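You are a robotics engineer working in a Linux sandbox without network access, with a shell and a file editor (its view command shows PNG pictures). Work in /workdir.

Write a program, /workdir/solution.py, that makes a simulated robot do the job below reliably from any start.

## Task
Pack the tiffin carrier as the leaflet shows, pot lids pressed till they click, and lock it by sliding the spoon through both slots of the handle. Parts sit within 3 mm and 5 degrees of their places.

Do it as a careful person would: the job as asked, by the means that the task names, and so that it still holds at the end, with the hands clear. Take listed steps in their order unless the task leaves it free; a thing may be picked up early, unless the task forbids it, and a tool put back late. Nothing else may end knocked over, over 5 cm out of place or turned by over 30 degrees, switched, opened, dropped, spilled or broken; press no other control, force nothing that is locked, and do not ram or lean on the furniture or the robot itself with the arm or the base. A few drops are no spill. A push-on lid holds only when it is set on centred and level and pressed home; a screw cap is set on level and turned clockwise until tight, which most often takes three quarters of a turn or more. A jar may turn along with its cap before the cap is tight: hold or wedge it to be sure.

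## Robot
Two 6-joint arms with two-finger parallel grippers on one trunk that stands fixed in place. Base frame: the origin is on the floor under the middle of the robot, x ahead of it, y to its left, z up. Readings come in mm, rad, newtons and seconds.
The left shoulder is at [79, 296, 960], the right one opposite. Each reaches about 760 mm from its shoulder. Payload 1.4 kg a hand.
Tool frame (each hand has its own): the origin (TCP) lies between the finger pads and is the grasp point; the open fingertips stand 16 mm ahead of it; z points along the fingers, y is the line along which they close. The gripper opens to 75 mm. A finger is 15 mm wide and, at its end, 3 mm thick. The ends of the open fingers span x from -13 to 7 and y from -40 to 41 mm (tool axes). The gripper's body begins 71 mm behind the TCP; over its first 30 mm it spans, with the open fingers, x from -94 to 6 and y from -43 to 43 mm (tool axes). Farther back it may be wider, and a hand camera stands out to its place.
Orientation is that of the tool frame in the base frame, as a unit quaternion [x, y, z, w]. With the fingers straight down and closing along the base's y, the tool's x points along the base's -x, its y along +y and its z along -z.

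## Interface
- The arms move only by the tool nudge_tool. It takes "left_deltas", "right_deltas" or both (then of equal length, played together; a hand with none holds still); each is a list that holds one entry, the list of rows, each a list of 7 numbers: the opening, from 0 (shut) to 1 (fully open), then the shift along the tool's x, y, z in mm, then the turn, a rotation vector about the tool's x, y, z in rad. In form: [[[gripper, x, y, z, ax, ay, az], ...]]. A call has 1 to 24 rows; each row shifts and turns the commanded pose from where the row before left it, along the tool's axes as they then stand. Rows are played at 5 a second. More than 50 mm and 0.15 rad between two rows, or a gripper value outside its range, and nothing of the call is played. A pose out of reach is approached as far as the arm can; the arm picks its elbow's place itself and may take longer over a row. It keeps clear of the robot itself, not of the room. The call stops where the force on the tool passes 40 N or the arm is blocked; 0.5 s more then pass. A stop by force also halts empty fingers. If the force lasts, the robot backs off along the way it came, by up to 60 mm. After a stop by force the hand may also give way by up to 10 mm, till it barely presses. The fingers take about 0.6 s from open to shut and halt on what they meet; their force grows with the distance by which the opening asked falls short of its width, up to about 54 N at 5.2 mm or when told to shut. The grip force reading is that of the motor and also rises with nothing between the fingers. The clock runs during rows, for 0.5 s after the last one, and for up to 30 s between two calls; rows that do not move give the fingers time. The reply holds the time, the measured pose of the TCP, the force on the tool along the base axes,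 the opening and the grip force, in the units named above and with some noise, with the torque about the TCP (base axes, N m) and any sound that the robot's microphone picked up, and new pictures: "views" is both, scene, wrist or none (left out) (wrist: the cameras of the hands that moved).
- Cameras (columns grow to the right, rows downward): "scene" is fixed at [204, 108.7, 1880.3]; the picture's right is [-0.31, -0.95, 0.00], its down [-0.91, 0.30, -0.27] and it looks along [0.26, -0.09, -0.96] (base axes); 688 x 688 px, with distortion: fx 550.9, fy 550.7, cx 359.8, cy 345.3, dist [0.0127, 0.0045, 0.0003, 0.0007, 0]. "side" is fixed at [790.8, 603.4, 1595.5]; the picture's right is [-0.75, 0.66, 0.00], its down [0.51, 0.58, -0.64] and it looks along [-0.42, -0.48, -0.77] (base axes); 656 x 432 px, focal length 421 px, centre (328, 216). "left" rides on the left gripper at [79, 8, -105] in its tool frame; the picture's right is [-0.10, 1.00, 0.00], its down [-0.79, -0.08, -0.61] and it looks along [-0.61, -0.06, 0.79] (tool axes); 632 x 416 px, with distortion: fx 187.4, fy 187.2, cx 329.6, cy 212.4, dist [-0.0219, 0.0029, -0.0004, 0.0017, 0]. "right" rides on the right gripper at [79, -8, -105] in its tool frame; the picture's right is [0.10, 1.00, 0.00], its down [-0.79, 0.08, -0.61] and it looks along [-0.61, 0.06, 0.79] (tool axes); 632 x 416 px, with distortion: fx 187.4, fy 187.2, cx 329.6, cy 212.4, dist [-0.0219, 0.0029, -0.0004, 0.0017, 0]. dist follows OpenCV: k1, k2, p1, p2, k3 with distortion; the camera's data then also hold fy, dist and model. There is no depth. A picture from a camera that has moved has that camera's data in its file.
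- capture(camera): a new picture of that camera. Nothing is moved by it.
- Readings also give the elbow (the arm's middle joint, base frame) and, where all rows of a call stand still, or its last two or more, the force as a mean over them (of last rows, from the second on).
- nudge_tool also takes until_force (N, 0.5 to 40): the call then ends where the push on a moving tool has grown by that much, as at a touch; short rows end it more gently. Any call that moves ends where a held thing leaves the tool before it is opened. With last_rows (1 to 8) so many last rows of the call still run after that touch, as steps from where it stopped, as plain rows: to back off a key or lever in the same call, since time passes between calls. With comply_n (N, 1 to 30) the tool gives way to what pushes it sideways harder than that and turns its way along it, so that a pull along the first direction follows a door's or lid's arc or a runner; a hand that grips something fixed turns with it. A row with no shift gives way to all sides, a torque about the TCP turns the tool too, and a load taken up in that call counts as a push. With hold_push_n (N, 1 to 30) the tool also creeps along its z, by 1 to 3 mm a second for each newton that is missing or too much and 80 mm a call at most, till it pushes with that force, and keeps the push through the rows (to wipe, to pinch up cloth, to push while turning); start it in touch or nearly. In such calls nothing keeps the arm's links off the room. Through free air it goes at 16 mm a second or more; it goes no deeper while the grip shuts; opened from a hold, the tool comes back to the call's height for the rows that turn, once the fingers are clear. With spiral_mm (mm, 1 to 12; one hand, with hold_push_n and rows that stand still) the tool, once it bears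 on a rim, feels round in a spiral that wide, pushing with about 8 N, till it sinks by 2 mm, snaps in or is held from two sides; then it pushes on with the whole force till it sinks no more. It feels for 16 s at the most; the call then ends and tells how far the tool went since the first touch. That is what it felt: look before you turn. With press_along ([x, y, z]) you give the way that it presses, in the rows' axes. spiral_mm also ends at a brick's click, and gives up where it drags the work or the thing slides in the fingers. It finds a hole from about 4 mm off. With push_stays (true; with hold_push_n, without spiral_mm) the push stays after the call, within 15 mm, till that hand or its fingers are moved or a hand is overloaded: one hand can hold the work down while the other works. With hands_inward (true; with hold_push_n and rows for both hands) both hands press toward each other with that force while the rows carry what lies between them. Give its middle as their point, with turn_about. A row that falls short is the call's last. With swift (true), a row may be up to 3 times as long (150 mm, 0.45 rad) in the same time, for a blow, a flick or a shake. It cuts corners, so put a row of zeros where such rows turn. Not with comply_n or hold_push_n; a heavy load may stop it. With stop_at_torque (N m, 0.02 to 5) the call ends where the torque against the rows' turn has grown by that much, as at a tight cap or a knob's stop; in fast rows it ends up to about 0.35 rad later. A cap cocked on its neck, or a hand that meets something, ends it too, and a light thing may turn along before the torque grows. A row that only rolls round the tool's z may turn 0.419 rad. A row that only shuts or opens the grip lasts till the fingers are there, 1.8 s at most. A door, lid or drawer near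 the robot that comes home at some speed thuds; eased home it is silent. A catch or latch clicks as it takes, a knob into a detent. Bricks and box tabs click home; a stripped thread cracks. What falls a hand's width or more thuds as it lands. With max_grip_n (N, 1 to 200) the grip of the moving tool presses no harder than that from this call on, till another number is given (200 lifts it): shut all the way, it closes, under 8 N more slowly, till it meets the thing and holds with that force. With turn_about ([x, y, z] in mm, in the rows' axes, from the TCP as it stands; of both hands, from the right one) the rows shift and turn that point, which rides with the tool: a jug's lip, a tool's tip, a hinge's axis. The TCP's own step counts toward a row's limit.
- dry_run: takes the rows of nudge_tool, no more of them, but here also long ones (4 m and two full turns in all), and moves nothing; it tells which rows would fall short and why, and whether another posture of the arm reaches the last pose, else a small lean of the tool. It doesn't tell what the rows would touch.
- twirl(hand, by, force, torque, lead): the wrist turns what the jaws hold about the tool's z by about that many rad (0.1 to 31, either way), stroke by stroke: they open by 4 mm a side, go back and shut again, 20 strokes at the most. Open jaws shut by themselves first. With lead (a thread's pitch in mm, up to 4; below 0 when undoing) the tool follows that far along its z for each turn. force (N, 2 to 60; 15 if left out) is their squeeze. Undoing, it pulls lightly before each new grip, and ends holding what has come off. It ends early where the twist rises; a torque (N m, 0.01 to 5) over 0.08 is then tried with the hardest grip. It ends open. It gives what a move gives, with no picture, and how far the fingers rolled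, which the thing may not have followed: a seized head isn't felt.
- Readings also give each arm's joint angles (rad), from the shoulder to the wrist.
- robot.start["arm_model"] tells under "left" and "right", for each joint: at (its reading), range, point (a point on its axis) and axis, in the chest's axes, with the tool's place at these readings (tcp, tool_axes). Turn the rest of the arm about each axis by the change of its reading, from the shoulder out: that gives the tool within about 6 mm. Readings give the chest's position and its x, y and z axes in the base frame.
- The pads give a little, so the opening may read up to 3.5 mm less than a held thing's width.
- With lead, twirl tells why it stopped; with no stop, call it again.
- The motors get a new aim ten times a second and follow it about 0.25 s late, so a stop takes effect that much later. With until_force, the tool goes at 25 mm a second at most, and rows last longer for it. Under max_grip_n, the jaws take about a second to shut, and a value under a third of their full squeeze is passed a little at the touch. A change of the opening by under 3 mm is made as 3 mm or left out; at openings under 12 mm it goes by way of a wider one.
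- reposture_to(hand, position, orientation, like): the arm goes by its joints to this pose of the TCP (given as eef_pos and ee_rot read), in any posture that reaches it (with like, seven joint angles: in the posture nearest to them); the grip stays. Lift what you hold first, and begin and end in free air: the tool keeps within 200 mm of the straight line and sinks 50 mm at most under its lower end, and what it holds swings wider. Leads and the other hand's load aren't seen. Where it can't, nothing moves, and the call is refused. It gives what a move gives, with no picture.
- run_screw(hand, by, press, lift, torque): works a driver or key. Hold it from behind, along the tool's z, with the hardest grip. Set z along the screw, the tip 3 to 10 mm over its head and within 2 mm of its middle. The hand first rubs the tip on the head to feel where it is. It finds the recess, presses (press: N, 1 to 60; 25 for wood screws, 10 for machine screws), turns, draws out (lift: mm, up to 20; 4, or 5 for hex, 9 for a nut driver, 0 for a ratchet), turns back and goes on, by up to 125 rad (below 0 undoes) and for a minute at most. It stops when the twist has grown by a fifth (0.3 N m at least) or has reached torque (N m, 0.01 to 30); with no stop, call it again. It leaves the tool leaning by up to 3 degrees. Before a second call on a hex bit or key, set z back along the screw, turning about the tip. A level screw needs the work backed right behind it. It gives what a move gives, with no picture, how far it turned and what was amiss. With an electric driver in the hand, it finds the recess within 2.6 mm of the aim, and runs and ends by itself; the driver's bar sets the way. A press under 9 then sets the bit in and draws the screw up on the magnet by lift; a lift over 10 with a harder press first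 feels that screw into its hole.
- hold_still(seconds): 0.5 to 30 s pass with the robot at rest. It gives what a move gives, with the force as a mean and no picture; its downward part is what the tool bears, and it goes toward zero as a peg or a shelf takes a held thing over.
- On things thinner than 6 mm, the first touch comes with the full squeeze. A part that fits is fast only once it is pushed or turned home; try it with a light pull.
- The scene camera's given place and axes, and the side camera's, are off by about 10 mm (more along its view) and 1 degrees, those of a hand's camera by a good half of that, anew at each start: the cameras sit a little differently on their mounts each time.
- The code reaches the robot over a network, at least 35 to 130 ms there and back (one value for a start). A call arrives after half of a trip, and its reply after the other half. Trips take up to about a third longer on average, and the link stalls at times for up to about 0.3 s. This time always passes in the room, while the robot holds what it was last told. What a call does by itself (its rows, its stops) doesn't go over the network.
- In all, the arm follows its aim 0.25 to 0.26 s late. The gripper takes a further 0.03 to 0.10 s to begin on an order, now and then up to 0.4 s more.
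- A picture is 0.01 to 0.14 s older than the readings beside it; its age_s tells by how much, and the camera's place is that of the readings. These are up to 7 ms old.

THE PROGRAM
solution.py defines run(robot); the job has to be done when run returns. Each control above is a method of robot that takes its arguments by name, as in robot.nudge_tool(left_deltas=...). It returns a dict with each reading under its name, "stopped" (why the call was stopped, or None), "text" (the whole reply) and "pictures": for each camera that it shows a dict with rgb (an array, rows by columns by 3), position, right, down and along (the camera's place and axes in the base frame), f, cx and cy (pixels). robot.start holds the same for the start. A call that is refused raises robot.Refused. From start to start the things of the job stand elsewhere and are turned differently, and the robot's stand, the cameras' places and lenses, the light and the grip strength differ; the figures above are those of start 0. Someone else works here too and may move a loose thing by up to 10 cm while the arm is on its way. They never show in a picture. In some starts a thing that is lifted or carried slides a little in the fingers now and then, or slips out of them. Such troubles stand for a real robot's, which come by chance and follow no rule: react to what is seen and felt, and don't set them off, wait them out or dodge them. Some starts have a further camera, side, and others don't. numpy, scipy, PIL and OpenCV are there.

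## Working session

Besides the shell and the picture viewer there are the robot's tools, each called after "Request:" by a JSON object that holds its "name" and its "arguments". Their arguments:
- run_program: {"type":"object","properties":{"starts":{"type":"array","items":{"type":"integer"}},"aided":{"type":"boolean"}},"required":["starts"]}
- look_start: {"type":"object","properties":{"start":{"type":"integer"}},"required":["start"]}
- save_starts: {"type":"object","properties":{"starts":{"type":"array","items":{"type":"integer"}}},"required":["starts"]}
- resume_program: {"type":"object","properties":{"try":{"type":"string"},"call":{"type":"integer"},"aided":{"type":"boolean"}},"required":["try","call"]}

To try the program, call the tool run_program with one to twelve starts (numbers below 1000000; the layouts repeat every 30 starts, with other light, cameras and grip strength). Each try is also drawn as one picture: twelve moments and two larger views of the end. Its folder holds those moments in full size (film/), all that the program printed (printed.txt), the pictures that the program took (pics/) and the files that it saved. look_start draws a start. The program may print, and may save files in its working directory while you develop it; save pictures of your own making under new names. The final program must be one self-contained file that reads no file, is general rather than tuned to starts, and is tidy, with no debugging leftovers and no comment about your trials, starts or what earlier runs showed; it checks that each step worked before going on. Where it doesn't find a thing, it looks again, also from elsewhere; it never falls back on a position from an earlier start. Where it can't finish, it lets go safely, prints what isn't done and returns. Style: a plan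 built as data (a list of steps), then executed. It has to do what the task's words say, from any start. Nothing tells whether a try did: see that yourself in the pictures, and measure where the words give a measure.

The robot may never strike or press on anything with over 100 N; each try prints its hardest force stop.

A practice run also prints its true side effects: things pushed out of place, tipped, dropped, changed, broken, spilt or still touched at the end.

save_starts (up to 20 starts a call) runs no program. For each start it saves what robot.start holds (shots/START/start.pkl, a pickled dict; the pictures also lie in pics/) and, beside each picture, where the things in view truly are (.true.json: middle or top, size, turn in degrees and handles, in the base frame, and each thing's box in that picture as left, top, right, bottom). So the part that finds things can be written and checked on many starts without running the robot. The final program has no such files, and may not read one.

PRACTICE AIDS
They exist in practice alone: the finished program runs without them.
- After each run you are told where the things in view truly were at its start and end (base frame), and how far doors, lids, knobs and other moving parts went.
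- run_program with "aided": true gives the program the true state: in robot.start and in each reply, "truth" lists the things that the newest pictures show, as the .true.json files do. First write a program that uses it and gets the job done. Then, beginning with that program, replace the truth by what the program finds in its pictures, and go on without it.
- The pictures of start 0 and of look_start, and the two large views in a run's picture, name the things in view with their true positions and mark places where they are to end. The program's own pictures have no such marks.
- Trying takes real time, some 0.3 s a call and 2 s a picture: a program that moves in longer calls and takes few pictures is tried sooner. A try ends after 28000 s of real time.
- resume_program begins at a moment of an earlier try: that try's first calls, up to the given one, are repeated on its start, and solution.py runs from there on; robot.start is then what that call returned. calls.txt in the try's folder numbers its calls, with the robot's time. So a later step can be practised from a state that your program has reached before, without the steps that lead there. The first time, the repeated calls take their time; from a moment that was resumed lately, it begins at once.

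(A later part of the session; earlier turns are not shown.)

```bash
cd /workdir; cat src/s2*.py src/s4*.py; cat hooks.py
```

```text
# ---------------------------------------------------------------- the parts
# Each part's origin is the middle of its underside; y runs from strap to strap.

HALF_TURNS, ANY_TURN = headings(180), headings(10)
ROUND = dict(turns=ANY_TURN, shown=(1, 1, 1, 1, 1, 0))
ALONG_Y = turn(X, -90)
TIN_RADIUS, TIN_BORE, TIN_HEIGHT, TIN_FLOOR, TIN_PITCH = 66.0, 62.9, 56.0, 3.4, 50.0
FRAME_FLOOR, STRAP_INSIDE, STRAP_OUTSIDE, STRAP_TOP = 3.7, 67.8, 70.6, 210.7
TIN_BAND = ring(TIN_RADIUS, 23, 24)
SEATS = [turn(Z, angle) @ shift(34.0, 0, TIN_FLOOR) for angle in (0, 120, 240)]


def frame_shape():
    shape = Shape(60, headings(4, 180), HALF_TURNS)
    shape.circle(shift(z=6.5), 65.2)
    shape.circle(shift(z=6.5), 62.7)
    shape.tube(0, TIN_BORE, 0, FRAME_FLOOR)
    shape.tube(TIN_BORE, 65.2, 0, 6.5)
    for side in HALF_TURNS:
        for y in STRAP_INSIDE, STRAP_OUTSIDE:
            half = np.array([[13, y, 10], [13, y, 199], [8, y, STRAP_TOP]])
            shape.path(carry(side, np.r_[half, half[::-1] * [-1, 1, 1]]))
            shape.rectangle(side @ shift(0, y, 183.1) @ ALONG_Y, 7, 3.3)
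        shape.box((-13, STRAP_INSIDE, 0), (13, STRAP_OUTSIDE, 200), side)
        shape.box((-9, STRAP_INSIDE, 200), (9, STRAP_OUTSIDE, STRAP_TOP), side)
    shape.paint("steel", np.r_[ring(8, FRAME_FLOOR), ring(52, FRAME_FLOOR)], ring(76, 4))
    return shape


def tin_shape(colour):
    shape = Shape(60, headings(6, 180), STILL if colour == "red" else HALF_TURNS, slack=0.5)
    for radius, z in (TIN_RADIUS, TIN_HEIGHT), (TIN_BORE, TIN_HEIGHT), (TIN_RADIUS, 34.3), (TIN_RADIUS, 12.3):
        shape.circle(shift(z=z), radius)
    shape.plain = len(shape.points)
    shape.rod((0, 0, 12), (0, 0, 54), TIN_RADIUS)
    shape.tube(TIN_BORE, TIN_RADIUS, 6, TIN_HEIGHT)
    shape.tube(0, 61, 0, TIN_FLOOR)
    shape.tube(58, 62, TIN_FLOOR, 7)
    for side in HALF_TURNS:
        for x, y, z in (17.4, 75.8, 50), (15, 73.3, 50), (17.4, 75.8, 40.2):
            shape.path(carry(side, [(-x, 65, z), (-x, y, z), (x, y, z), (x, 65, z)]), spacing=1.8)
        shape.box((-17.5, 73.2, 40), (17.5, 76, 50), side)
        shape.box((-17.5, 65, 40), (-15, 76, 50), side)
        shape.box((15, 65, 40), (17.5, 76, 50), side)
    if colour == "red":
        for seat in SEATS:
            shape.circle(seat @ shift(z=4.4), 22.2)
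    if colour == "yellow":
        for x in -51, -17, 17, 51:
            shape.box((x - 1.2, -28, TIN_FLOOR), (x + 1.2, 28, 10))
    shape.paint("steel", ring(64.5, TIN_HEIGHT), ring(73, TIN_HEIGHT))
    return shape


def pot_shape():
    shape = Shape(18, slack=0.2, **ROUND)
    shape.circle(shift(z=35), 19.7)
    shape.circle(shift(z=35), 18)
    shape.rod((0, 0, 3), (0, 0, 34), 19.8)
    shape.tube(18.2, 20, 0, 35)
    shape.tube(0, 18.2, 0, 29.4)
    shape.paint("chutney", ring(9, 29.5), ring(27, 29.5))
    return shape


def pot_lid_shape():
    shape = Shape(20, slack=0.15, **ROUND)
    shape.circle(shift(z=11.5), 22.4)
    shape.circle(shift(z=0.1), 22.7)
    shape.tube(0, 22.7, 0, 11)
    shape.paint("blue", ring(15, 11), ring(30, 8))
    return shape


def divider_shape():
    shape = Shape(30, headings(5, 90), headings(90), slack=0.2)
    for angle in 45, -45:
        blade = turn(Z, angle)
        shape.rectangle(blade @ shift(z=36), 59.5, 1.2)
        shape.box((-60, -1.3, 0), (60, 1.3, 36), blade)
        for x in -59.5, 59.5:
            shape.path(carry(blade, [(x, 0, 1), (x, 0, 35)]))
    return shape


def laddoo_shape(colour):
    shape = Shape(16, turns=ANY_TURN, shown=(1, 1, 1, 0, 0, 0), slack=0.3)
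    shape.globes.append((17.1 * Z, 18.75))
    shape.tube(0, 0.3, 17.3, 17.3, padding=18.3)
    shape.paint(colour, ring(10, 32.5), ring(26, 17.1))
    return shape


def roll_shape(width=1.0):
    """A roll, squashed to a part of its width."""
    shape = Shape(9, headings(10, 180), HALF_TURNS, shown=(1, 1, 1, 1, 0, 1), slack=0.15)
    shape.rod((0, -32, 10.3), (0, 32, 10.3), 10.35)
    for side, (y, radius) in product((-1, 1), ((34.3, 10.25), (36.6, 5.45))):
        shape.circle(shift(0, side * y, 10.3) @ ALONG_Y, radius)
    shape.tube(0, 10.3 * width - 1, -32.8, 32.8, shift(z=10.3) @ ALONG_Y, padding=1)
    shape.paint("white", [(0, y, 20.8) for y in range(-28, 29, 7)], ring(1, 10.3) * [19, 50, 1])
    shape.scale[0], shape.gripped = width, roll_shape(0.895) if width == 1 else shape
    return shape


def lid_shape():
    shape = Shape(50, np.r_[STILL, headings(30) @ shift(z=21) @ turn(X, 21)], **ROUND)
    shape.circle(shift(z=8.3), TIN_RADIUS)
    shape.plain = len(shape.points)
    shape.circle(shift(z=24), 14.2)
    shape.tube(0, TIN_RADIUS, 5.5, 8)
    shape.tube(0, 61, 0, 5.5)
    shape.tube(0, 30, 8, 12.5)
    shape.tube(0, 14.2, 8, 24)
    shape.paint("steel", ring(45, 8), ring(76, 8))
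    return shape


def handle_shape():
    shape = Shape(15, headings(6, 180), HALF_TURNS)
    shape.rod((0, -37, 70.3), (0, 37, 70.3), 8.85)
    shape.tube(0, 8.5, -38, 38, shift(z=70.3) @ ALONG_Y)
    for side in HALF_TURNS:
        shape.circle(side @ shift(0, 38, 70.3) @ ALONG_Y, 8.85)
        shape.rectangle(side @ shift(0, 69.3, 42.8), 17.3, 5.6)
        shape.rectangle(side @ shift(0, 74.8, 13.7) @ ALONG_Y, 8.1, 4.2)
        for x, y in product((-17.3, 17.3), (63.7, 74.9)):
            shape.path(carry(side, [(x, y, 1), (x, y, 42)]))
        shape.box((-17.3, 63.7, 0), (17.3, 74.9, 42.8), side)
        shape.box((-2.5, 38, 68), (2.5, 66, 73), side)
        shape.box((-2.5, 64, 43), (2.5, 71, 70), side)
    shape.paint("black", [(0, y, 78.8) for y in range(-32, 33, 8)], ring(1, 70.3) * [19, 58, 1])
    return shape


def spoon_shape():
    """Its origin lies under the middle of the shank, with the bowl toward -y."""
    shape = Shape(10, headings(3) @ shift(z=15.7))
    half = np.array([[5, -61, 2.5], [5, 101.5, 2.5], [0.5, 113.5, 2.5]])
    shape.path(np.r_[half, half[::-1] * [-1, 1, 1]])
    shape.circle(shift(0, -88.2, 4), 25.5, stretch=17 / 25.5)
    shape.box((-5.1, -64, 0), (5.1, 104, 2.5))
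    shape.box((-2, 104, 0), (2, 113, 2.5))
    for y in -80, -96:
        shape.tube(0, 16, -4, 3.5, shift(y=y))
    shape.paint("steel", [(0, y, 3.6) for y in range(-100, 100, 8)], ring(1, 2.5) * [25, 130, 1])
    return shape


def leaflet_shape():
    shape = Shape(0, headings(2, 60))
    sheet = shift(z=5) @ turn(Y, -60) @ shift(150.5)
    shape.rectangle(sheet, 150.5, 210.5, spacing=7)
    shape.box((-150.5, -210.5, -3), (150.5, 210.5, 0), sheet)
    shape.paint("white", carry(sheet, list(product((-147, -140), range(-200, 201, 50), [0]))))
    return shape


# ---------------------------------------------------------------- the gripper, in its tool frame

# Cuts through a finger: z, x of its back edge, its thickness. Its front edge is straight.
FINGER = np.array([[16, -3, 2.8], [14, -5, 3.1], [8, -11.7, 4.2], [0, -19.8, 5.5], [-10, -28.1, 7.2],
                   [-22, -38, 12], [-34, -51, 17], [-44, -68, 21], [-52, -94, 24.1], [-63, -94, 24.1]])
FINGER_FRONT = 7.0
PALM = np.array(list(product((-94, 8), (-46, 46), (-62, -88))), float)
MOTOR = np.array(list(product((-70, -15), (-29, 29), (-88, -130))), float)
CAMERA_BALLS = np.array([(x, 0, -120, 7) for x in range(-10, 81, 10)] + [(90, 0, -113, 27)], float)
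EXTREMITIES = np.r_[CAMERA_BALLS[-1:], [(-84, -35, -75, 14), (-84, 35, -75, 14), (0, 0, 0, 25)]]


def finger_cuts(gap):
    """The corners of the cuts through both fingers, as (finger, cut, corner, xyz)."""
    cuts = np.array([list(product((back, FINGER_FRONT), (gap / 2, gap / 2 + thickness), [z]))
                     for z, back, thickness in FINGER])
    return np.array([cuts, cuts * [1, -1, 1]])


@lru_cache
def gripper_balls(gap):
    """Points with radii that cover the fingers, the palm, the motor and the camera, with a margin far from the tips."""
    balls = []
    for z in np.r_[16:-28:-4, -28:-64:-7]:
        back, thickness = (np.interp(-z, -FINGER[:, 0], FINGER[:, column]) for column in (1, 2))
        x = FINGER_FRONT - 0.35 * thickness
        while True:
            radius = np.interp(x, (back, FINGER_FRONT), (min(thickness, 8), thickness)) / 2
            balls += [(max(x, back + 0.7 * radius), side * (gap / 2 + radius), z, radius) for side in (-1, 1)]
            if x < back + 0.7 * radius:
                break
            x -= radius + 2
    width = max(46, gap / 2 + 24)
    balls += list(product(np.linspace(-83, -3, 7), np.linspace(11 - width, width - 11, 6), [-75], [14]))
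    balls += list(product((-91, 5), (3 - width, width - 3), (-64, -75, -85), [6]))
    balls += [(-84, 0, -96, 16)] + [(-44, 0, z, 30) for z in range(-100, -201, -20)]
    balls = np.r_[np.array(balls, float), CAMERA_BALLS]
    balls[:, 3] += np.interp(-balls[:, 2], (30, 60), (0, 2.5))
    return balls


def gripper_shape(gap, side):
    """The edges of the fingers that their own camera sees. The two grippers mirror each other."""
    shape = Shape()
    front = np.c_[np.full(8, 6.9), FINGER[1:9, 2] + 0.15, FINGER[1:9, 0]]
    back = np.c_[FINGER[1:6, 1], (10.4 - FINGER[1:6, 0]) / 22.5, FINGER[1:6, 0]]
    edges = [(sign, edge) for sign in (1, -1) for edge in [front] + [back] * (gap > 40)]
    edges.append((1, np.array([[7.5, 5, -60.9], [7.5, 20, -60.9]])))
    if gap > 60:
        edges += [(1, np.array([[3, 24.15, -61.1], [-14, 24.15, -61.1]])),
                  (-1, np.array([[7.8, -8, -62.9], [7.8, -33, -62.9]])),
                  (-1, np.array([[4.6, -35.1, -64], [4.6, -35.1, -69]]))]
    for sign, edge in edges:
        shape.path((edge + [0, gap / 2, 0]) * [1, -sign * side, 1], spacing=2)
    return shape


def pinch(depth, pitch):
    """The tool's pose when its pads reach that deep below a level edge along x, centred on the origin."""
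    cos, sin = np.cos(np.radians(pitch)), np.sin(np.radians(pitch))
    front = FINGER[0, 0] - (depth + min(sin, 0) * 10) / cos
    span = (26.8 - 0.92 * front) / (cos + 0.92 * sin)
    return pointing(0, pitch) @ shift(span / 2 * cos - FINGER_FRONT, 0, -front - span / 2 * sin)


def nip(x, z, pitch):
    """The tool's pose when the spot (x, z) of its pads lies beside the origin."""
    return pointing(0, pitch) @ shift(-x, 0, -z)


# ---------------------------------------------------------------- the arms' kinematics

class Linkage:
    """Closed-form kinematics of an arm: a turning base, three links in one plane and a two-axis wrist."""

    PLATE_EDGE = 112, -66
    STIFFNESS = 1000 * np.array([300, 400, 380, 17, 17, 17])

    def __init__(self, model, chest):
        joints = np.linalg.norm(model["axis"], axis=1) > 0.5
        points, axes = np.array(model["point"])[joints] + chest, unit(np.array(model["axis"])[joints])
        tool = pose(np.array(model["tcp"]) + chest, Rotation.from_matrix(np.array(model["tool_axes"]).T).as_matrix())
        centre = points[5] + axes[5] * ((points[4] - points[5]) @ axes[5])
        self.wrist = carry(inverse(tool), centre)
        self.base = np.r_[points[0, :2], points[1, 2]]
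        self.lengths = np.linalg.norm(np.diff([self.base, *points[1:4], centre], axis=0), axis=1)
        angles, _, own_axes = self.posture(tool)
        signs = np.sign(dot(axes, own_axes))
        travel = (np.array(model["range"]) - np.array(model["at"])[:, None])[joints]
        self.limits = np.sort(angles[:, None] + signs[:, None] * travel, axis=1)

    def posture(self, tool):
        """Angles, points and axes of the six joints for a pose of the tool, or for a stack of poses."""
        offset, upper, fore, last = self.lengths
        centre, x, z = carry(tool, self.wrist), tool[..., :3, 0], tool[..., :3, 2]
        out = unit((centre - self.base) * [1, 1, 0])
        side = np.cross(Z, out)
        link = unit(z - side * dot(z, side)[..., None])
        bend_axis = np.cross(link, side)
        shoulder, wrist = self.base + offset * out, centre - last * link
        reach, rise = dot(wrist - shoulder, out), (wrist - shoulder)[..., 2]
        span = np.hypot(reach, rise)
        first = np.arctan2(rise, reach) + np.arccos(np.clip((upper ** 2 + span ** 2 - fore ** 2) / (2 * upper * span), -1, 1))
        second = np.arctan2(rise - upper * np.sin(first), reach - upper * np.cos(first))
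        third = np.arctan2(dot(link, out), -link[..., 2]) - np.pi / 2
        elbow = shoulder + upper * (np.cos(first)[..., None] * out + np.sin(first)[..., None] * Z)
        angles = [np.arctan2(out[..., 1], out[..., 0]), -first, first - second, second - third,
                  np.arcsin(np.clip(dot(z, side), -1, 1)), np.arctan2(dot(np.cross(x, bend_axis), z), -dot(x, bend_axis))]
        return (np.stack(angles, -1), np.stack([self.base + 0 * out, shoulder, elbow, wrist, centre, centre], -2),
                np.stack([Z + 0 * out, side, side, side, bend_axis, z], -2))

    def room(self, tool):
        """How many degrees a pose leaves to the nearest limit; negative where it can't be reached."""
        angles, points, _ = self.posture(tool)
        spare = np.degrees(np.minimum(angles - self.limits[:, 0], self.limits[:, 1] - angles))
        span = np.linalg.norm(points[..., 3, :] - points[..., 1, :], axis=-1)
        stretch = (self.lengths[1] + self.lengths[2] - span - 4) / 2
        fold = (np.linalg.norm((points[..., 3, :] - self.base)[..., :2], axis=-1) - 130) / 2
        return np.min([spare[..., [0, 1, 3, 5]].min(-1), spare[..., 4] - 12, stretch, fold, self.off_mount(tool) / 2], axis=0)

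    def off_mount(self, tool):
        """How far the gripper stays from the plate that carries the arms, and from the arm's own shoulder."""
        places = carry(tool, EXTREMITIES[:, :3]) - self.base
        beyond = places[..., ::2] - self.PLATE_EDGE
        plate = np.linalg.norm(np.maximum(beyond, 0), axis=-1) + np.minimum(beyond.max(-1), 0)
        return (np.minimum(plate, np.linalg.norm(places[..., :2], axis=-1) - 62) - EXTREMITIES[:, 3]).min(-1)

    def balls(self, tools):
        """Points with radii that cover the wrist's motors and the forearm, for a stack of poses."""
        _, points, axes = self.posture(tools)
        elbow, wrist, centre = points[:, 2], points[:, 3], points[:, 4]
        balls = [(centre + along * axes[:, 4], 40) for along in (0, 20, 40, 60)] + [(wrist, 48)]
        balls += [(wrist + part * (elbow - wrist), 40) for part in (0.15, 0.3, 0.45, 0.6)]
        return np.stack([np.c_[place, np.full(len(place), radius)] for place, radius in balls], 1)

    def exerting(self, tool, force):
        """The command under which the soft joints make the tool, held fast at its pose, exert a force."""
        _, points, axes = self.posture(tool)
        bends = axes * (dot(axes, np.cross(tool[:3, 3] - points, force)) / self.STIFFNESS)[:, None]
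        for point, bend in zip(points[::-1], bends[::-1]):
            tool = pose(point) @ from_vector(np.r_[0, 0, 0, bend]) @ pose(-point) @ tool
        return tool

    # How far the arm may differ from its readings: base shift and tilt, joint zeros, sag, link lengths.
    ERROR_SIZES = np.r_[20, 20, 8, 0.003, 0.003, 0.025, 0.015, 0.02, 0.04, 0.03, 0.03, 0.012, 0.012, 0.04, 0.04, 2, 2]

    def error_modes(self, tool):
        """What each kind of error does to the wrist's centre, as small motions in the tool's axes."""
        _, points, axes = self.posture(tool)
        weight = carry(tool, self.wrist + 60 * Z)[..., None, :]
        sags = axes * dot(axes, np.cross(weight - points, -Z))[..., None] / 300
        none, links = 0 * axes, unit(np.diff(points[..., 1:4, :], axis=-2))
        turns = np.concatenate([none[..., :3, :], none[..., :2, :] + [X, Y], axes, sags[..., 1:5, :], 0 * links], -2)
        shifts = np.cross(turns, points[..., 5:, :] - points[..., [0] * 5 + [0, 1, 2, 3, 4, 5, 1, 2, 3, 4, 0, 0], :])
        shifts[..., :3, :], shifts[..., -2:, :] = np.eye(3), links
        return np.swapaxes(np.concatenate([shifts @ tool[..., :3, :3], turns @ tool[..., :3, :3]], -1), -1, -2)




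# ================= DEV HOOKS =================
import pickle, time, base64, zlib, traceback, os
np.set_printoptions(precision=1, suppress=True, linewidth=200)
_print = print
class G: T = {}; robot = None; calls = 0; looks = 0; f = None; t0 = time.time(); last = None; limit = 9999; fails = 0
def log(*a, loud=False):
    _print(*a, file=G.f, flush=True)
    if loud: _print(*a)
class Proxy:
    start = property(lambda s: G.robot.start)
    def __getattr__(s, name):
        if name.startswith('__'): raise AttributeError(name)
        def call(**k):
            if G.calls > G.limit: raise Abort('too many calls')
            t = time.time(); r = getattr(G.robot, name)(**k); u = G.T.setdefault(name[:3], [0, 0]); G.dt = time.time() - t; u[0] += 1; u[1] += round(time.time() - t, 1); G.calls += 1; G.last = r
            if name == 'capture': G.data = r['pictures'][k['camera']]
            return r
        return call
import sys, types
_m = sys.modules.get('core') if __name__ == 'core' else types.ModuleType('core')
for _k, _v in list(globals().items()):
    if isinstance(_v, type) and _v.__module__ == __name__: _v.__module__ = 'core'; setattr(_m, _k, _v)
sys.modules['core'] = _m
Body.__getstate__ = lambda b: {**b.__dict__, 'own_shape': b.own_shape if b.name == 'fingers' else None}
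def _set(b, d):
    b.__dict__.update(d); b.own_shape = {n: s for n, s, _ in THINGS}.get(b.name, d.get('own_shape', d.get('shape')))
def _sets(s, d): s.__dict__.update({'scale': np.ones(3), 'gripped': s, **d})
Shape.__setstate__ = _sets
Body.__setstate__ = _set
def six(T): v = to_vector(T); return np.r_[v[:3], np.degrees(v[3:])]
def wrap(cls, name, after=None, before=None):
    f = getattr(cls, name)
    def g(*a, **k):
        if before: before(*a, **k)
        try: r = f(*a, **k)
        except Setback as e:
            if after and name in ('play',): after('STOP ' + str(e), *a, **k)
            raise
        if after: after(r, *a, **k)
        return r
    setattr(cls, name, g)
BASEKEYS = ('stopped', 'text', 'time_s', 'pictures', 'chest')
TN = {'pot': 'chutney pot', 'roll': 'pitha roll', 'divider': 'cross divider', 'white laddoo': 'white coconut laddoo', 'handle': 'carrier handle', 'spoon': 'locking spoon'}
def true_of(b, truth=None):
    c = [t for t in truth or G.last.get('truth', ()) if t['name'] == TN.get(b.name, b.name)]
    if not c: return ''
    t = min(c, key=lambda t: np.linalg.norm(t['centre'] - b.pose[:3, 3])); return 'T[%d %d %d y%d t%d]' % (*t['centre'], t['yaw'], t['tilt'])
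def v(a, n=1): return '[' + ' '.join(f'{x:.{n}f}' for x in a) + ']'
def a_play(r, arm, commands, **k):
    c = commands[-1]; rd = arm.flange.reading; L = G.last
    extra = {a: b for a, b in L.items() if not a.startswith(BASEKEYS + ('left_', 'right_', 'truth')) and 'allow' not in a}
    log(f'   c{G.calls} {arm.side[0]}{len(commands)} t{L["time_s"]:.1f} r{G.dt:.1f}', v(arm.pose[:3, 3]), 'lag', v(c[:3, 3] - rd[:3, 3]), '%.1f' % apart(c, rd)[1], 'F', v(arm.force, 0), f'g{arm.gap}/{L[arm.side + "_finger_force"]:.0f}', true_of(arm.load) if arm.load else '', r or '', extra or '', k or '')
    if r: log(L['text'][:1500])
wrap(Arm, 'play', a_play)
def a_creep(r, arm, target, *a, **k): m = arm.miss(target); log('   creep ->', v(m[:3]), v(np.degrees(m[3:])), '' if r else 'SHORT')
wrap(Arm, 'creep', a_creep)
def b_sight(w, picture, arm=None):
    G.before = {b: b.local.copy() for b in w.bodies}; G.hb = arm.pose if arm else None; G.looks += 1
    if DUMP:
        rob = w.robot; pickle.dump((zlib.compress(pickle.dumps((w, arm))), G.data, G.last.get('truth')), open(f'L{G.looks:03d}.pkl', 'wb'))
def a_sight(r, w, picture, arm=None):
    txt = ''
    for b in w.bodies:
        d = six(inverse(G.before[b]) @ b.local)
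        if b in G.focus or (b.seen > 100 and b.support < .25): txt += f' | {b.name} {b.seen:.0f} s{b.support:.2f} c{-1 if b.colour is None else b.colour:.1f} d{v(d)}'
    log(f'  LOOK {G.looks} c{G.calls}', arm.side[0] + ' hand%s fg%.2f' % (v(six(inverse(G.hb) @ arm.pose)), arm.fingers.support) if arm else 'scene', txt)
    if DUMP: pickle.dump((picture.pose, [(b.name, b.pose, b.seen, b.support) for b in w.bodies], arm and (arm.pose, arm.gap, arm.sign)), open(f'P{G.looks:03d}.pkl', 'wb'))
G.focus = ()
wrap(World, 'sight', a_sight, b_sight)
wrap(Job, 'watch', None, lambda job, arm, *b, **k: setattr(G, 'focus', b))
wrap(World, 'locate', None, lambda w, s, p: log(' locate', [b.name for b in s] if len(s) < 9 else 'all', len(p)))
def describe(T):
    z = T[:3, 2]; y = T[:3, 1]; h = np.degrees(np.arctan2(-y[0], y[1])); zz = inverse(turn(Z, h))[:3, :3] @ z
    return 'h%.0f p%.0f r%.0f' % (h, np.degrees(np.arcsin(zz[0])), np.degrees(np.arcsin(y[2])))
G.quiet = False
def a_choose(way, job, step, *a, **k):
    if G.quiet: return
    log(f' WAY {step.name} {way.arm.side} cost {way.cost:.1f} drop {way.drop} from', way.part.pose[:3, 3], 'pick', describe(way.origin @ way.grip), 'put', describe(job.goal(step) @ way.put_turn @ way.grip), 'grip', way.grip[:3, 3])
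wrap(Job, 'choose', a_choose)
def a_reh(r, job, place, limit): log(' REHEARSE', v(six(place)), '%.1f' % r, 'cpu %.0f' % time.process_time())
_reh = Job.rehearse
def rehearse(job, step, place, limit=np.inf):
    G.quiet = True; r = _reh(job, step, place, limit); G.quiet = False; a_reh(r, job, place, limit); return r
Job.rehearse = rehearse
wrap(Job, 'misfit', lambda r, job, part, step: log('  MISFIT', part.name, v(r), v(six(inverse(job.goal(step)) @ part.pose))))
def print(*a, **k):
    if 'file' not in k: _print('!!', *a, file=G.f, flush=True)
    _print(*a, **k)
def tpose(t): return pose(t['centre']) @ turn(Z, t['yaw'])
def report(job, step):
    F = job.frame.pose; txt = ''
    log('  FRAME', v(six(F)), *[f'| {b.name} {v(six(inverse(F) @ b.pose))} {true_of(b)}' for b in job.packed][-2:])
    truth = (G.last or {}).get('truth') or ()
    if step.action != 'pack' or not job.packed or not truth: return
    b = job.packed[-1]; ref = [t for t in truth if t['name'] == ('red tin' if step.name.startswith('pot') or step.name == 'green tin' else 'green tin')]
    mine = [t for t in truth if t['name'] == TN.get(b.name, b.name)]
    if mine and ref:
        t = min(mine, key=lambda t: np.linalg.norm(t['centre'] - b.pose[:3, 3])); R = pose(ref[0]['centre']) @ turn(Z, (ref[0]['yaw'] + 180) % 180 - 90)
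        log('  TRUE', b.name, v(carry(inverse(R), t['centre'])), 'yaw %.0f tilt %.0f' % ((t['yaw'] - yaw_of(R)) % 180 - 90, t['tilt']), 'basetilt', ref[0]['tilt'], 'est', v(six(inverse(job.goal(step)) @ b.pose)), 'goal', v(step.place[:3, 3]))
class Abort(Exception): pass
Job.ATTEMPTS = 4
def run(robot):
    G.robot = robot; G.f = open('log.txt', 'w'); first = 0
    key = round(robot.start['left_eef_pos'][0] + robot.start['right_eef_pos'][1], 1); steps = SUBSETS.get(key, SUBSETS[None])
    log('BEGIN', time.time(), key, steps)
    try:
        if STATE: job, first, G.calls, G.looks = pickle.loads(zlib.decompress(base64.b64decode(STATE)))
        else: job = Job(Proxy())
        G.limit = G.calls + 150 + 27 * len([k for k in steps if k >= first])
        for k in [k for k in steps if k >= first]:
            open(f'S{k:02d}.bin', 'wb').write(zlib.compress(pickle.dumps((job, k, G.calls, G.looks))))
            log(f'STEP {k} {PLAN[k].name} call {G.calls} real {time.time() - G.t0:.0f} cpu {time.process_time():.0f}', {a: (b[0], round(b[1])) for a, b in G.T.items()})
            ok = job.do(PLAN[k]); report(job, PLAN[k])
            if not ok:
                log('FAILED', k, PLAN[k].name, loud=True); G.fails += 1; job.finish()
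                if G.fails > 2 or any(a.load for a in job.world.arms) or PLAN[k].name.endswith('tin'): break
                job.packed += job.candidates(PLAN[k])[:1]
        open(f'S{k + 1:02d}.bin', 'wb').write(zlib.compress(pickle.dumps((job, k + 1, G.calls, G.looks))))
        job.finish(); log('DONE call', G.calls, loud=True)
    except Exception:
        log(traceback.format_exc()[-1500:]); print(traceback.format_exc().splitlines()[-1])
    log('END', G.calls, round(time.time() - G.t0), round(time.process_time()), G.T, (G.last or {}).get('time_s'), time.time())
_loc = World.locate
def _locked(w, s, p):
    import fcntl
    try: f = open('/tmp/loc%d' % (os.getpid() % 3), 'w'); fcntl.flock(f, fcntl.LOCK_EX)
    except OSError: f = None
    try: return _loc(w, s, p)
    finally: f and f.close()
World.locate = _locked
```

```bash
cd /workdir; cat src/s1*.py | sed -n 1,290p; cat src/s3*.py
```

```text
"""Packs the tiffin carrier as its leaflet shows and locks it with the spoon.

Every part is known by its shape. The program finds the parts in its pictures, keeps one estimate of
where they, the hands and the cameras truly are, and works through PLAN step by step. Lengths are in mm.
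"""
from collections import defaultdict
from dataclasses import dataclass, replace
from functools import cached_property, lru_cache, partial
from itertools import permutations, product

import cv2
import numpy as np
from scipy.sparse.csgraph import dijkstra
from scipy.spatial.transform import Rotation

# ---------------------------------------------------------------- geometry

X, Y, Z = np.eye(3)
STILL = np.eye(4)[None]


def pose(place=(0, 0, 0), axes=np.eye(3)):
    """A pose as a 4 x 4 matrix, or a stack of them for a stack of places."""
    result = np.zeros(np.shape(place)[:-1] + (4, 4))
    result[..., :3, :3], result[..., :3, 3], result[..., 3, 3] = axes, place, 1
    return result


def shift(x=0.0, y=0.0, z=0.0):
    return pose((x, y, z))


def turn(axis, degrees):
    return from_vector(np.r_[0, 0, 0, axis * np.radians(degrees)])


def from_vector(six):
    """The pose of a shift and a rotation vector."""
    axes = Rotation.from_rotvec(six[..., 3:].reshape(-1, 3)).as_matrix()
    return pose(six[..., :3], axes.reshape(six.shape[:-1] + (3, 3)))


def to_vector(frame):
    return np.r_[frame[:3, 3], Rotation.from_matrix(frame[:3, :3]).as_rotvec()]


def inverse(frame):
    return np.linalg.inv(frame)


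def carry(frame, points):
    """Points given in a frame (or in each of a stack of frames), expressed in its parent."""
    points = np.asarray(points, float)
    origin = frame[..., None, :3, 3] if points.ndim > 1 else frame[..., :3, 3]
    return points @ np.swapaxes(frame[..., :3, :3], -1, -2) + origin


def moved(frame, offset):
    """The frame, shifted along its parent's axes."""
    return pose(offset) @ frame


def unit(vectors):
    vectors = np.asarray(vectors, float)
    return vectors / np.maximum(np.linalg.norm(vectors, axis=-1, keepdims=True), 1e-12)


def dot(a, b):
    return (a * b).sum(-1)


def yaw_of(frame):
    return np.degrees(np.arctan2(frame[1, 0] - frame[0, 1], frame[0, 0] + frame[1, 1]))


def tilt_of(frame):
    return np.degrees(np.arccos(np.clip(frame[2, 2], -1, 1)))


def apart(a, b):
    """The distance and the angle in degrees between two poses."""
    six = to_vector(inverse(a) @ b)
    return np.linalg.norm(six[:3]), np.degrees(np.linalg.norm(six[3:]))


def between(a, b, step, degrees):
    """Even steps on the straight way from pose a (left out) to pose b."""
    distance, angle = apart(a, b)
    count = int(max(1, np.ceil(distance / step), np.ceil(angle / degrees)))
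    return a @ from_vector(np.outer(np.arange(1, count + 1) / count, to_vector(inverse(a) @ b)))


def headings(step, span=360):
    """Turns about z, a step apart, that cover a span of degrees."""
    return np.array([turn(Z, angle) for angle in np.arange(-span / 2, span / 2, step)])


def evenly(weights, count):
    """So many indices, spread in proportion to the weights."""
    return np.searchsorted(np.cumsum(weights), (np.arange(count) + 0.5) / count * weights.sum())


def adjoint(frame):
    """Maps a small motion in the frame's own axes to a twist about the world's origin."""
    result = np.zeros((6, 6))
    result[:3, :3] = result[3:, 3:] = frame[:3, :3]
    result[:3, 3:] = np.cross(frame[:3, 3], frame[:3, :3].T).T
    return result


def pointing(heading, pitch, roll=0.0):
    """A tool that points down, leaned forward by pitch and sideways by roll, then turned to a heading."""
    return turn(Z, heading) @ turn(X, roll) @ turn(Y, 180 - pitch)


# ---------------------------------------------------------------- shapes

@dataclass
class Solid:
    """A box (half sizes) or a tube along z (inner radius, outer radius, half height), padded all round."""
    frame: np.ndarray
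    is_tube: bool
    size: np.ndarray
    padding: float = 0.0

    def placed(self, frame):
        return Solid(frame @ self.frame, self.is_tube, self.size, self.padding)

    def half_extent(self):
        return (self.size[[1, 1, 2]] if self.is_tube else self.size) + self.padding

    @cached_property
    def bounds(self):
        """The middle and the half sizes of an upright box around the solid."""
        return self.frame[:3, 3], np.abs(self.frame[:3, :3]) @ self.half_extent()

    def distance(self, points):
        """How far points lie outside of the solid (negative inside)."""
        local = (points - self.frame[:3, 3]) @ self.frame[:3, :3]
        if self.is_tube:
            inner, outer, half = self.size
            radius = np.hypot(local[:, 0], local[:, 1])
            across = np.maximum(radius - outer, inner - radius) if inner else radius - outer
            beyond = np.c_[across, np.abs(local[:, 2]) - half]
        else:
            beyond = np.abs(local) - self.size
        return np.linalg.norm(np.maximum(beyond, 0), axis=1) + np.minimum(beyond.max(1), 0) - self.padding

    def hides(self, eye, points):
        """Which points lie behind the solid, seen from the eye."""
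        start = (eye - self.frame[:3, 3]) @ self.frame[:3, :3]
        way = (points - eye) @ self.frame[:3, :3] + 1e-9
        half = np.maximum(self.size + 0.68 * self.padding - 0.25, 0.05)
        ends = (np.stack([-half, half])[:, None] - start) / way
        enter, leave = np.maximum(ends.min(0), 0), np.minimum(ends.max(0), 1)
        if not self.is_tube:
            return enter.max(1) < leave.min(1)

        def crossings(radius):
            a, b = dot(way[:, :2], way[:, :2]), way[:, :2] @ start[:2]
            root = np.sqrt(np.maximum(b * b - a * (start[:2] @ start[:2] - radius ** 2), 0))
            return (-b - root) / a, (-b + root) / a

        first, last = crossings(half[1])
        enter, leave = np.maximum(enter[:, 2], first), np.minimum(leave[:, 2], last)
        first, last = crossings(self.size[0] + 0.25 if self.size[0] else 0)
        return (enter < leave) & ~((enter >= first) & (leave <= last))

    def balls(self):
        """Points with radii that stand for the solid when it is carried past other things."""
        def spread(half):
            return np.linspace(-half, half, int(np.ceil(half / 5)) + 1)

        if self.is_tube:
            radius, angles = self.size[1], np.linspace(0, 2 * np.pi, int(self.size[1] * 0.6) + 2)[1:]
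            points = [(radius * np.cos(a), radius * np.sin(a), z) for a in angles for z in spread(self.size[2])]
        else:
            points = list(product(*map(spread, self.size)))
        return np.c_[carry(self.frame, points), np.full(len(points), self.padding)]


def hidden_by(solids, eye, points):
    """Which of the points lie behind one of the solids."""
    hidden = np.zeros(len(points), bool)
    length = np.linalg.norm(points - eye, axis=1)
    sight = (points - eye) / length[:, None]
    for solid in solids:
        way, reach = solid.frame[:3, 3] - eye, np.linalg.norm(solid.half_extent())
        along = sight @ way
        near = np.flatnonzero((way @ way - along ** 2 < reach ** 2) & (along < length + reach) & ~hidden)
        if len(near):
            hidden[near] = solid.hides(eye, points[near])
    return hidden


class Shape:
    """The edges and colours by which a thing shows in pictures, and the solids that it fills.

    No other thing on the table can come within `radius` of its origin. `rests` are the poses in which it
    is sought there, `turns` leave it as it is, and `shown` tells which of its six motions can be seen.
    `slack` tells how readily it shifts between the fingers, and `gripped` is the shape that it has there.
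    Its first `plain` points are a rim that other things have too. All its edges are stretched by `scale`.
    """

    SPACING = 2.5

    def __init__(self, radius=0.0, rests=STILL, turns=STILL, shown=(1, 1, 1, 1, 1, 1), slack=1.0):
        self.radius, self.rests, self.turns, self.shown, self.slack = radius, rests, turns, np.array(shown), slack
        self.points = np.zeros((0, 3))
        self.spans = np.zeros((0, 3))
        self.rods = []
        self.globes = []
        self.solids = []
        self.plain, self.colour, self.scale, self.gripped = 0, None, np.ones(3), self
        self.spots = self.around = np.zeros((0, 3))

    def path(self, corners, closed=False, spacing=SPACING):
        corners = np.asarray(corners, float)
        if closed:
            corners = np.r_[corners, corners[:1]]
        for a, b in zip(corners[:-1], corners[1:]):
            count = max(1, round(np.linalg.norm(b - a) / spacing))
            self.points = np.r_[self.points, a + np.outer((np.arange(count) + 0.5) / count, b - a)]
            self.spans = np.r_[self.spans, np.tile((b - a) / count, (count, 1))]

    def circle(self, frame, radius, stretch=1.0):
        count = max(16, round(2 * np.pi * radius / self.SPACING))
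        angle = (np.arange(count) + 0.5) * 2 * np.pi / count
        cos, sin, scale = np.cos(angle), np.sin(angle), [radius * stretch, radius, 0]
        self.points = np.r_[self.points, carry(frame, np.c_[cos, sin, cos] * scale)]
        self.spans = np.r_[self.spans, np.c_[-sin, cos, cos] * scale * 2 * np.pi / count @ frame[:3, :3].T]

    def rectangle(self, frame, half_x, half_y, spacing=SPACING):
        corners = np.array([[-1, -1, 0], [1, -1, 0], [1, 1, 0], [-1, 1, 0]]) * [half_x, half_y, 0]
        self.path(carry(frame, corners), closed=True, spacing=spacing)

    def rod(self, a, b, radius):
        self.rods.append((np.array(a, float), np.array(b, float), radius))

    def box(self, low, high, frame=np.eye(4)):
        low, high = np.array(low, float), np.array(high, float)
        self.solids.append(Solid(frame @ pose((low + high) / 2), False, np.abs(high - low) / 2))

    def tube(self, inner, outer, low, high, frame=np.eye(4), padding=0.0):
        size = np.array([inner, outer, (high - low) / 2])
        self.solids.append(Solid(frame @ shift(z=(low + high) / 2), True, size, padding))

    def paint(self, colour, spots, around=()):
        """The thing has this colour at the spots, and what lies around it has not."""
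        self.colour, self.spots, self.around = colour, np.array(spots, float), np.array(around, float).reshape(-1, 3)

    def outline(self, eye):
        """Edge points and the stretch of edge that each stands for, as seen from a place."""
        eye, points, spans = eye / self.scale, [self.points], [self.spans]
        for a, b, radius in self.rods:
            axis = unit(b - a)
            out = eye - a - axis * ((eye - a) @ axis)
            if np.linalg.norm(out) < 1.05 * radius:
                continue
            cos = radius / np.linalg.norm(out)
            count = max(1, round(np.linalg.norm(b - a) / self.SPACING))
            middle = a + np.outer((np.arange(count) + 0.5) / count, b - a)
            for sin in np.sqrt(1 - cos ** 2) * np.array([-1, 1]):
                points.append(middle + radius * (cos * unit(out) + sin * np.cross(axis, unit(out))))
                spans.append(np.tile((b - a) / count, (count, 1)))
        for centre, radius in self.globes:
            out = unit(eye - centre)
            cos = min(0.9, radius / np.linalg.norm(eye - centre))
            sin = np.sqrt(1 - cos ** 2)
            u = unit(np.cross(out, [0.31, 0.83, 0.02]))
            v = np.cross(out, u)
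            angle = np.arange(48)[:, None] * np.pi / 24
            rim = centre + radius * (cos * out + sin * (np.cos(angle) * u + np.sin(angle) * v))
            points.append(rim[rim[:, 2] > 0])
            spans.append(radius * sin * np.pi / 24 * (np.cos(angle) * v - np.sin(angle) * u)[rim[:, 2] > 0])
        return np.concatenate(points) * self.scale, np.concatenate(spans) * self.scale


def ring(radius, z, count=12):
    angle = (np.arange(count) + 0.5) * 2 * np.pi / count
    return np.c_[radius * np.cos(angle), radius * np.sin(angle), np.full(count, z)]


# ---------------------------------------------------------------- pictures

# Ranges of log(red / green), log(green / blue) and log(brightness / the picture's median).
COLOURS = {
    "blue": ((-2.0, -0.08), (-2.0, -0.04), (-1.0, 2.0)),
    "green": ((-2.0, 0.05), (0.2, 3.0), (-2.0, 0.5)),
    "red": ((0.45, 3.0), (-0.3, 0.65), (-1.5, 0.5)),
    "yellow": ((0.0, 0.5), (0.8, 4.0), (-1.5, 2.0)),
    "chutney": ((0.42, 1.0), (0.12, 0.7), (0.05, 2.0)),
    "orange": ((-0.08, 0.5), (0.33, 1.4), (0.15, 2.0)),
    "white": ((-0.14, 0.17), (-0.12, 0.22), (0.1, 2.0)),
    "steel": ((-0.14, 0.17), (-0.12, 0.22), (-0.6, 2.0)),
    "black": ((-0.15, 0.24), (-0.15, 0.26), (-4.0, 0.2)),
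}
DIRECTIONS = 8


def blurred(image, sigma):
    return cv2.GaussianBlur(image, (0, 0), sigma)


def direction_of(normals):
    return np.round(np.arctan2(normals[..., 1], normals[..., 0]) * DIRECTIONS / np.pi).astype(int) % DIRECTIONS


def edge_maps(tone):
    """For each direction of the normal, a map of how clearly an edge runs through each pixel."""
    dx, dy = (cv2.Sobel(tone, cv2.CV_32F, *order, scale=1 / 8) for order in ((1, 0), (0, 1)))
    xx, yy, xy = (np.einsum("ijc,ijc->ij", a, b) for a, b in ((dx, dx), (dy, dy), (dx, dy)))
    power = np.hypot(xx - yy, 2 * xy)
    angle = 0.5 * np.arctan2(2 * xy, xx - yy)
    rows, columns = np.indices(power.shape, np.float32)
    clear = power / (power + 25)
    for step in -1, 1:
        clear *= power >= cv2.remap(power, columns + step * np.cos(angle), rows + step * np.sin(angle), cv2.INTER_LINEAR)
    return np.array([clear * np.maximum(2.5 * np.cos(2 * (angle - k * np.pi / DIRECTIONS)) - 1.5, 0)
                     for k in range(DIRECTIONS)], np.float32)


def spread_out(maps, sigma):
    """Edge maps that reach about sigma pixels, and in which mere clutter counts for nothing."""
    return np.array([(blurred(m, sigma) - blurred(m, 3 * sigma)) * 3.7 * sigma for m in maps])


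class Picture:
    """One camera's picture with its lens. `pose` is where the camera is taken to be."""

    def __init__(self, data):
        rgb = np.asarray(data["rgb"])[..., :3].astype(np.float32)
        self.height, self.width = rgb.shape[:2]
        self.focal = np.array([data["f"], data.get("fy", data["f"])], float)
        self.centre = np.array([data["cx"], data["cy"]], float) - 0.5
        self.dist = np.array(data.get("dist", np.zeros(5)), float)
        u, _, v = np.linalg.svd(np.array([data["right"], data["down"], data["along"]], float).T)
        self.pose = pose(data["position"], u @ v)
        self.tone = blurred(np.sqrt((rgb + 12) * 160), 0.6)
        self.light = blurred((rgb + 4) ** 2.2, 0.6)
        red, green, blue = np.moveaxis(np.log(blurred(rgb, 0.7) + 6), 2, 0)
        bright = np.maximum(red, np.maximum(green, blue))
        self.hues = np.dstack([red - green, green - blue, bright - np.median(bright)])
        self.free = np.ones(rgb.shape[:2], np.float32)
        self.maps = {}

    def project(self, points):
        """Pixels of points in the world."""
        local = (points - self.pose[:3, 3]) @ self.pose[:3, :3]
        depth = np.maximum(local[..., 2], 1e-3)
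        x, y = local[..., 0] / depth, local[..., 1] / depth
        k1, k2, p1, p2, k3 = self.dist
        r = np.minimum(x * x + y * y, 6.0)
        scale = 1 + r * (k1 + r * (k2 + r * k3))
        return np.stack([x * scale + 2 * p1 * x * y + p2 * (r + 2 * x * x),
                         y * scale + 2 * p2 * x * y + p1 * (r + 2 * y * y)], -1) * self.focal + self.centre

    def flow(self, points):
        """How the pixels of points move under a small twist of the points, as (point, 2, 6)."""
        pixels = self.project(points)
        slopes = np.stack([(self.project(points + 0.01 * axis) - pixels) * 100 for axis in (X, Y, Z)], -1)
        return np.concatenate([slopes, np.cross(points[:, None], slopes)], -1)

    def sample(self, image, pixels):
        flat = np.clip(pixels.reshape(-1, 2), -99, 9999).astype(np.float32)
        padded = np.resize(flat, (len(flat) // 256 + 1, 256, 2))
        values = cv2.remap(image, padded, None, cv2.INTER_LINEAR, borderMode=cv2.BORDER_REPLICATE)
        return values.reshape((-1,) + image.shape[2:])[:len(flat)].reshape(pixels.shape[:-1] + image.shape[2:])

    def block_out(self, hulls):
        """Marks the picture's border and what convex bodies cover as showing nothing else."""
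        covered = np.pad(np.zeros((self.height - 2, self.width - 2), np.uint8), 1, constant_values=1)
        for corners in hulls:
            cv2.fillConvexPoly(covered, cv2.convexHull(np.round(self.project(corners)).astype(np.int32)), 1)
        self.free = 1 - cv2.dilate(covered, np.ones((5, 5))).astype(np.float32)

    def shows(self, points):
        return self.sample(self.free, self.project(points)) > 0.5

    def likeness(self, colour, pixels):
        """How well the picture has that colour at the pixels, from 0 to 1."""
        low, high = np.array(COLOURS[colour], np.float32).T
        hues = self.sample(self.hues, pixels)
        return np.clip(0.5 + np.minimum(hues - low, high - hues).min(-1) / 0.16, 0, 1)

    def edge_score(self, pixels, normals, sigma):
        """How near the pixels lie to edges that have these normals."""
        if sigma not in self.maps:
            if None not in self.maps:
                self.maps[None] = edge_maps(self.tone)
            self.maps[sigma] = spread_out(self.maps[None], sigma)
        columns = np.clip(np.round(pixels[..., 0]).astype(int), 0, self.width - 1)
        rows = np.clip(np.round(pixels[..., 1]).astype(int), 0, self.height - 1)
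        return self.maps[sigma][direction_of(normals), rows, columns]

    def edges_across(self, pixels, normals, reach):
        """Offsets of the edges that cross each normal within reach, and how clear each is (0 to 1).

        An edge lies where the light itself changes fastest, for a lens blurs the light and not the tone.
        """
        steps = np.arange(-reach - 1.0, reach + 1.01, 0.5)
        along = normals[:, ::-1] * [1, -1]
        grid = (pixels[:, None, None] + steps[None, :, None, None] * normals[:, None, None]
                + np.array([-1.7, 0, 1.7])[None, None, :, None] * along[:, None, None])
        tone, light = (values[:, 2:] - values[:, :-2] for values in (self.sample(self.tone, grid), self.sample(self.light, grid)))
        contrast, size = (np.linalg.norm(slope[:, :, 0] + slope[:, :, 1] + slope[:, :, 2], axis=-1) / 3 for slope in (tone, light))
        clear = np.maximum(contrast - 0.4 * np.linalg.norm(tone[:, :, 0] - tone[:, :, 2], axis=-1), 0)[:, 1:-1]
        before, at, after = size[:, :-2], size[:, 1:-1], size[:, 2:]
        peak = (at > before) & (at >= after)
        offsets = steps[2:-2] + peak * 0.25 * (after - before) / np.maximum(2 * at - before - after, 1e-6)
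        return offsets, peak * clear ** 2 / (clear ** 2 + 25) * (0.5 + 0.5 * clear / (clear + 15))
```

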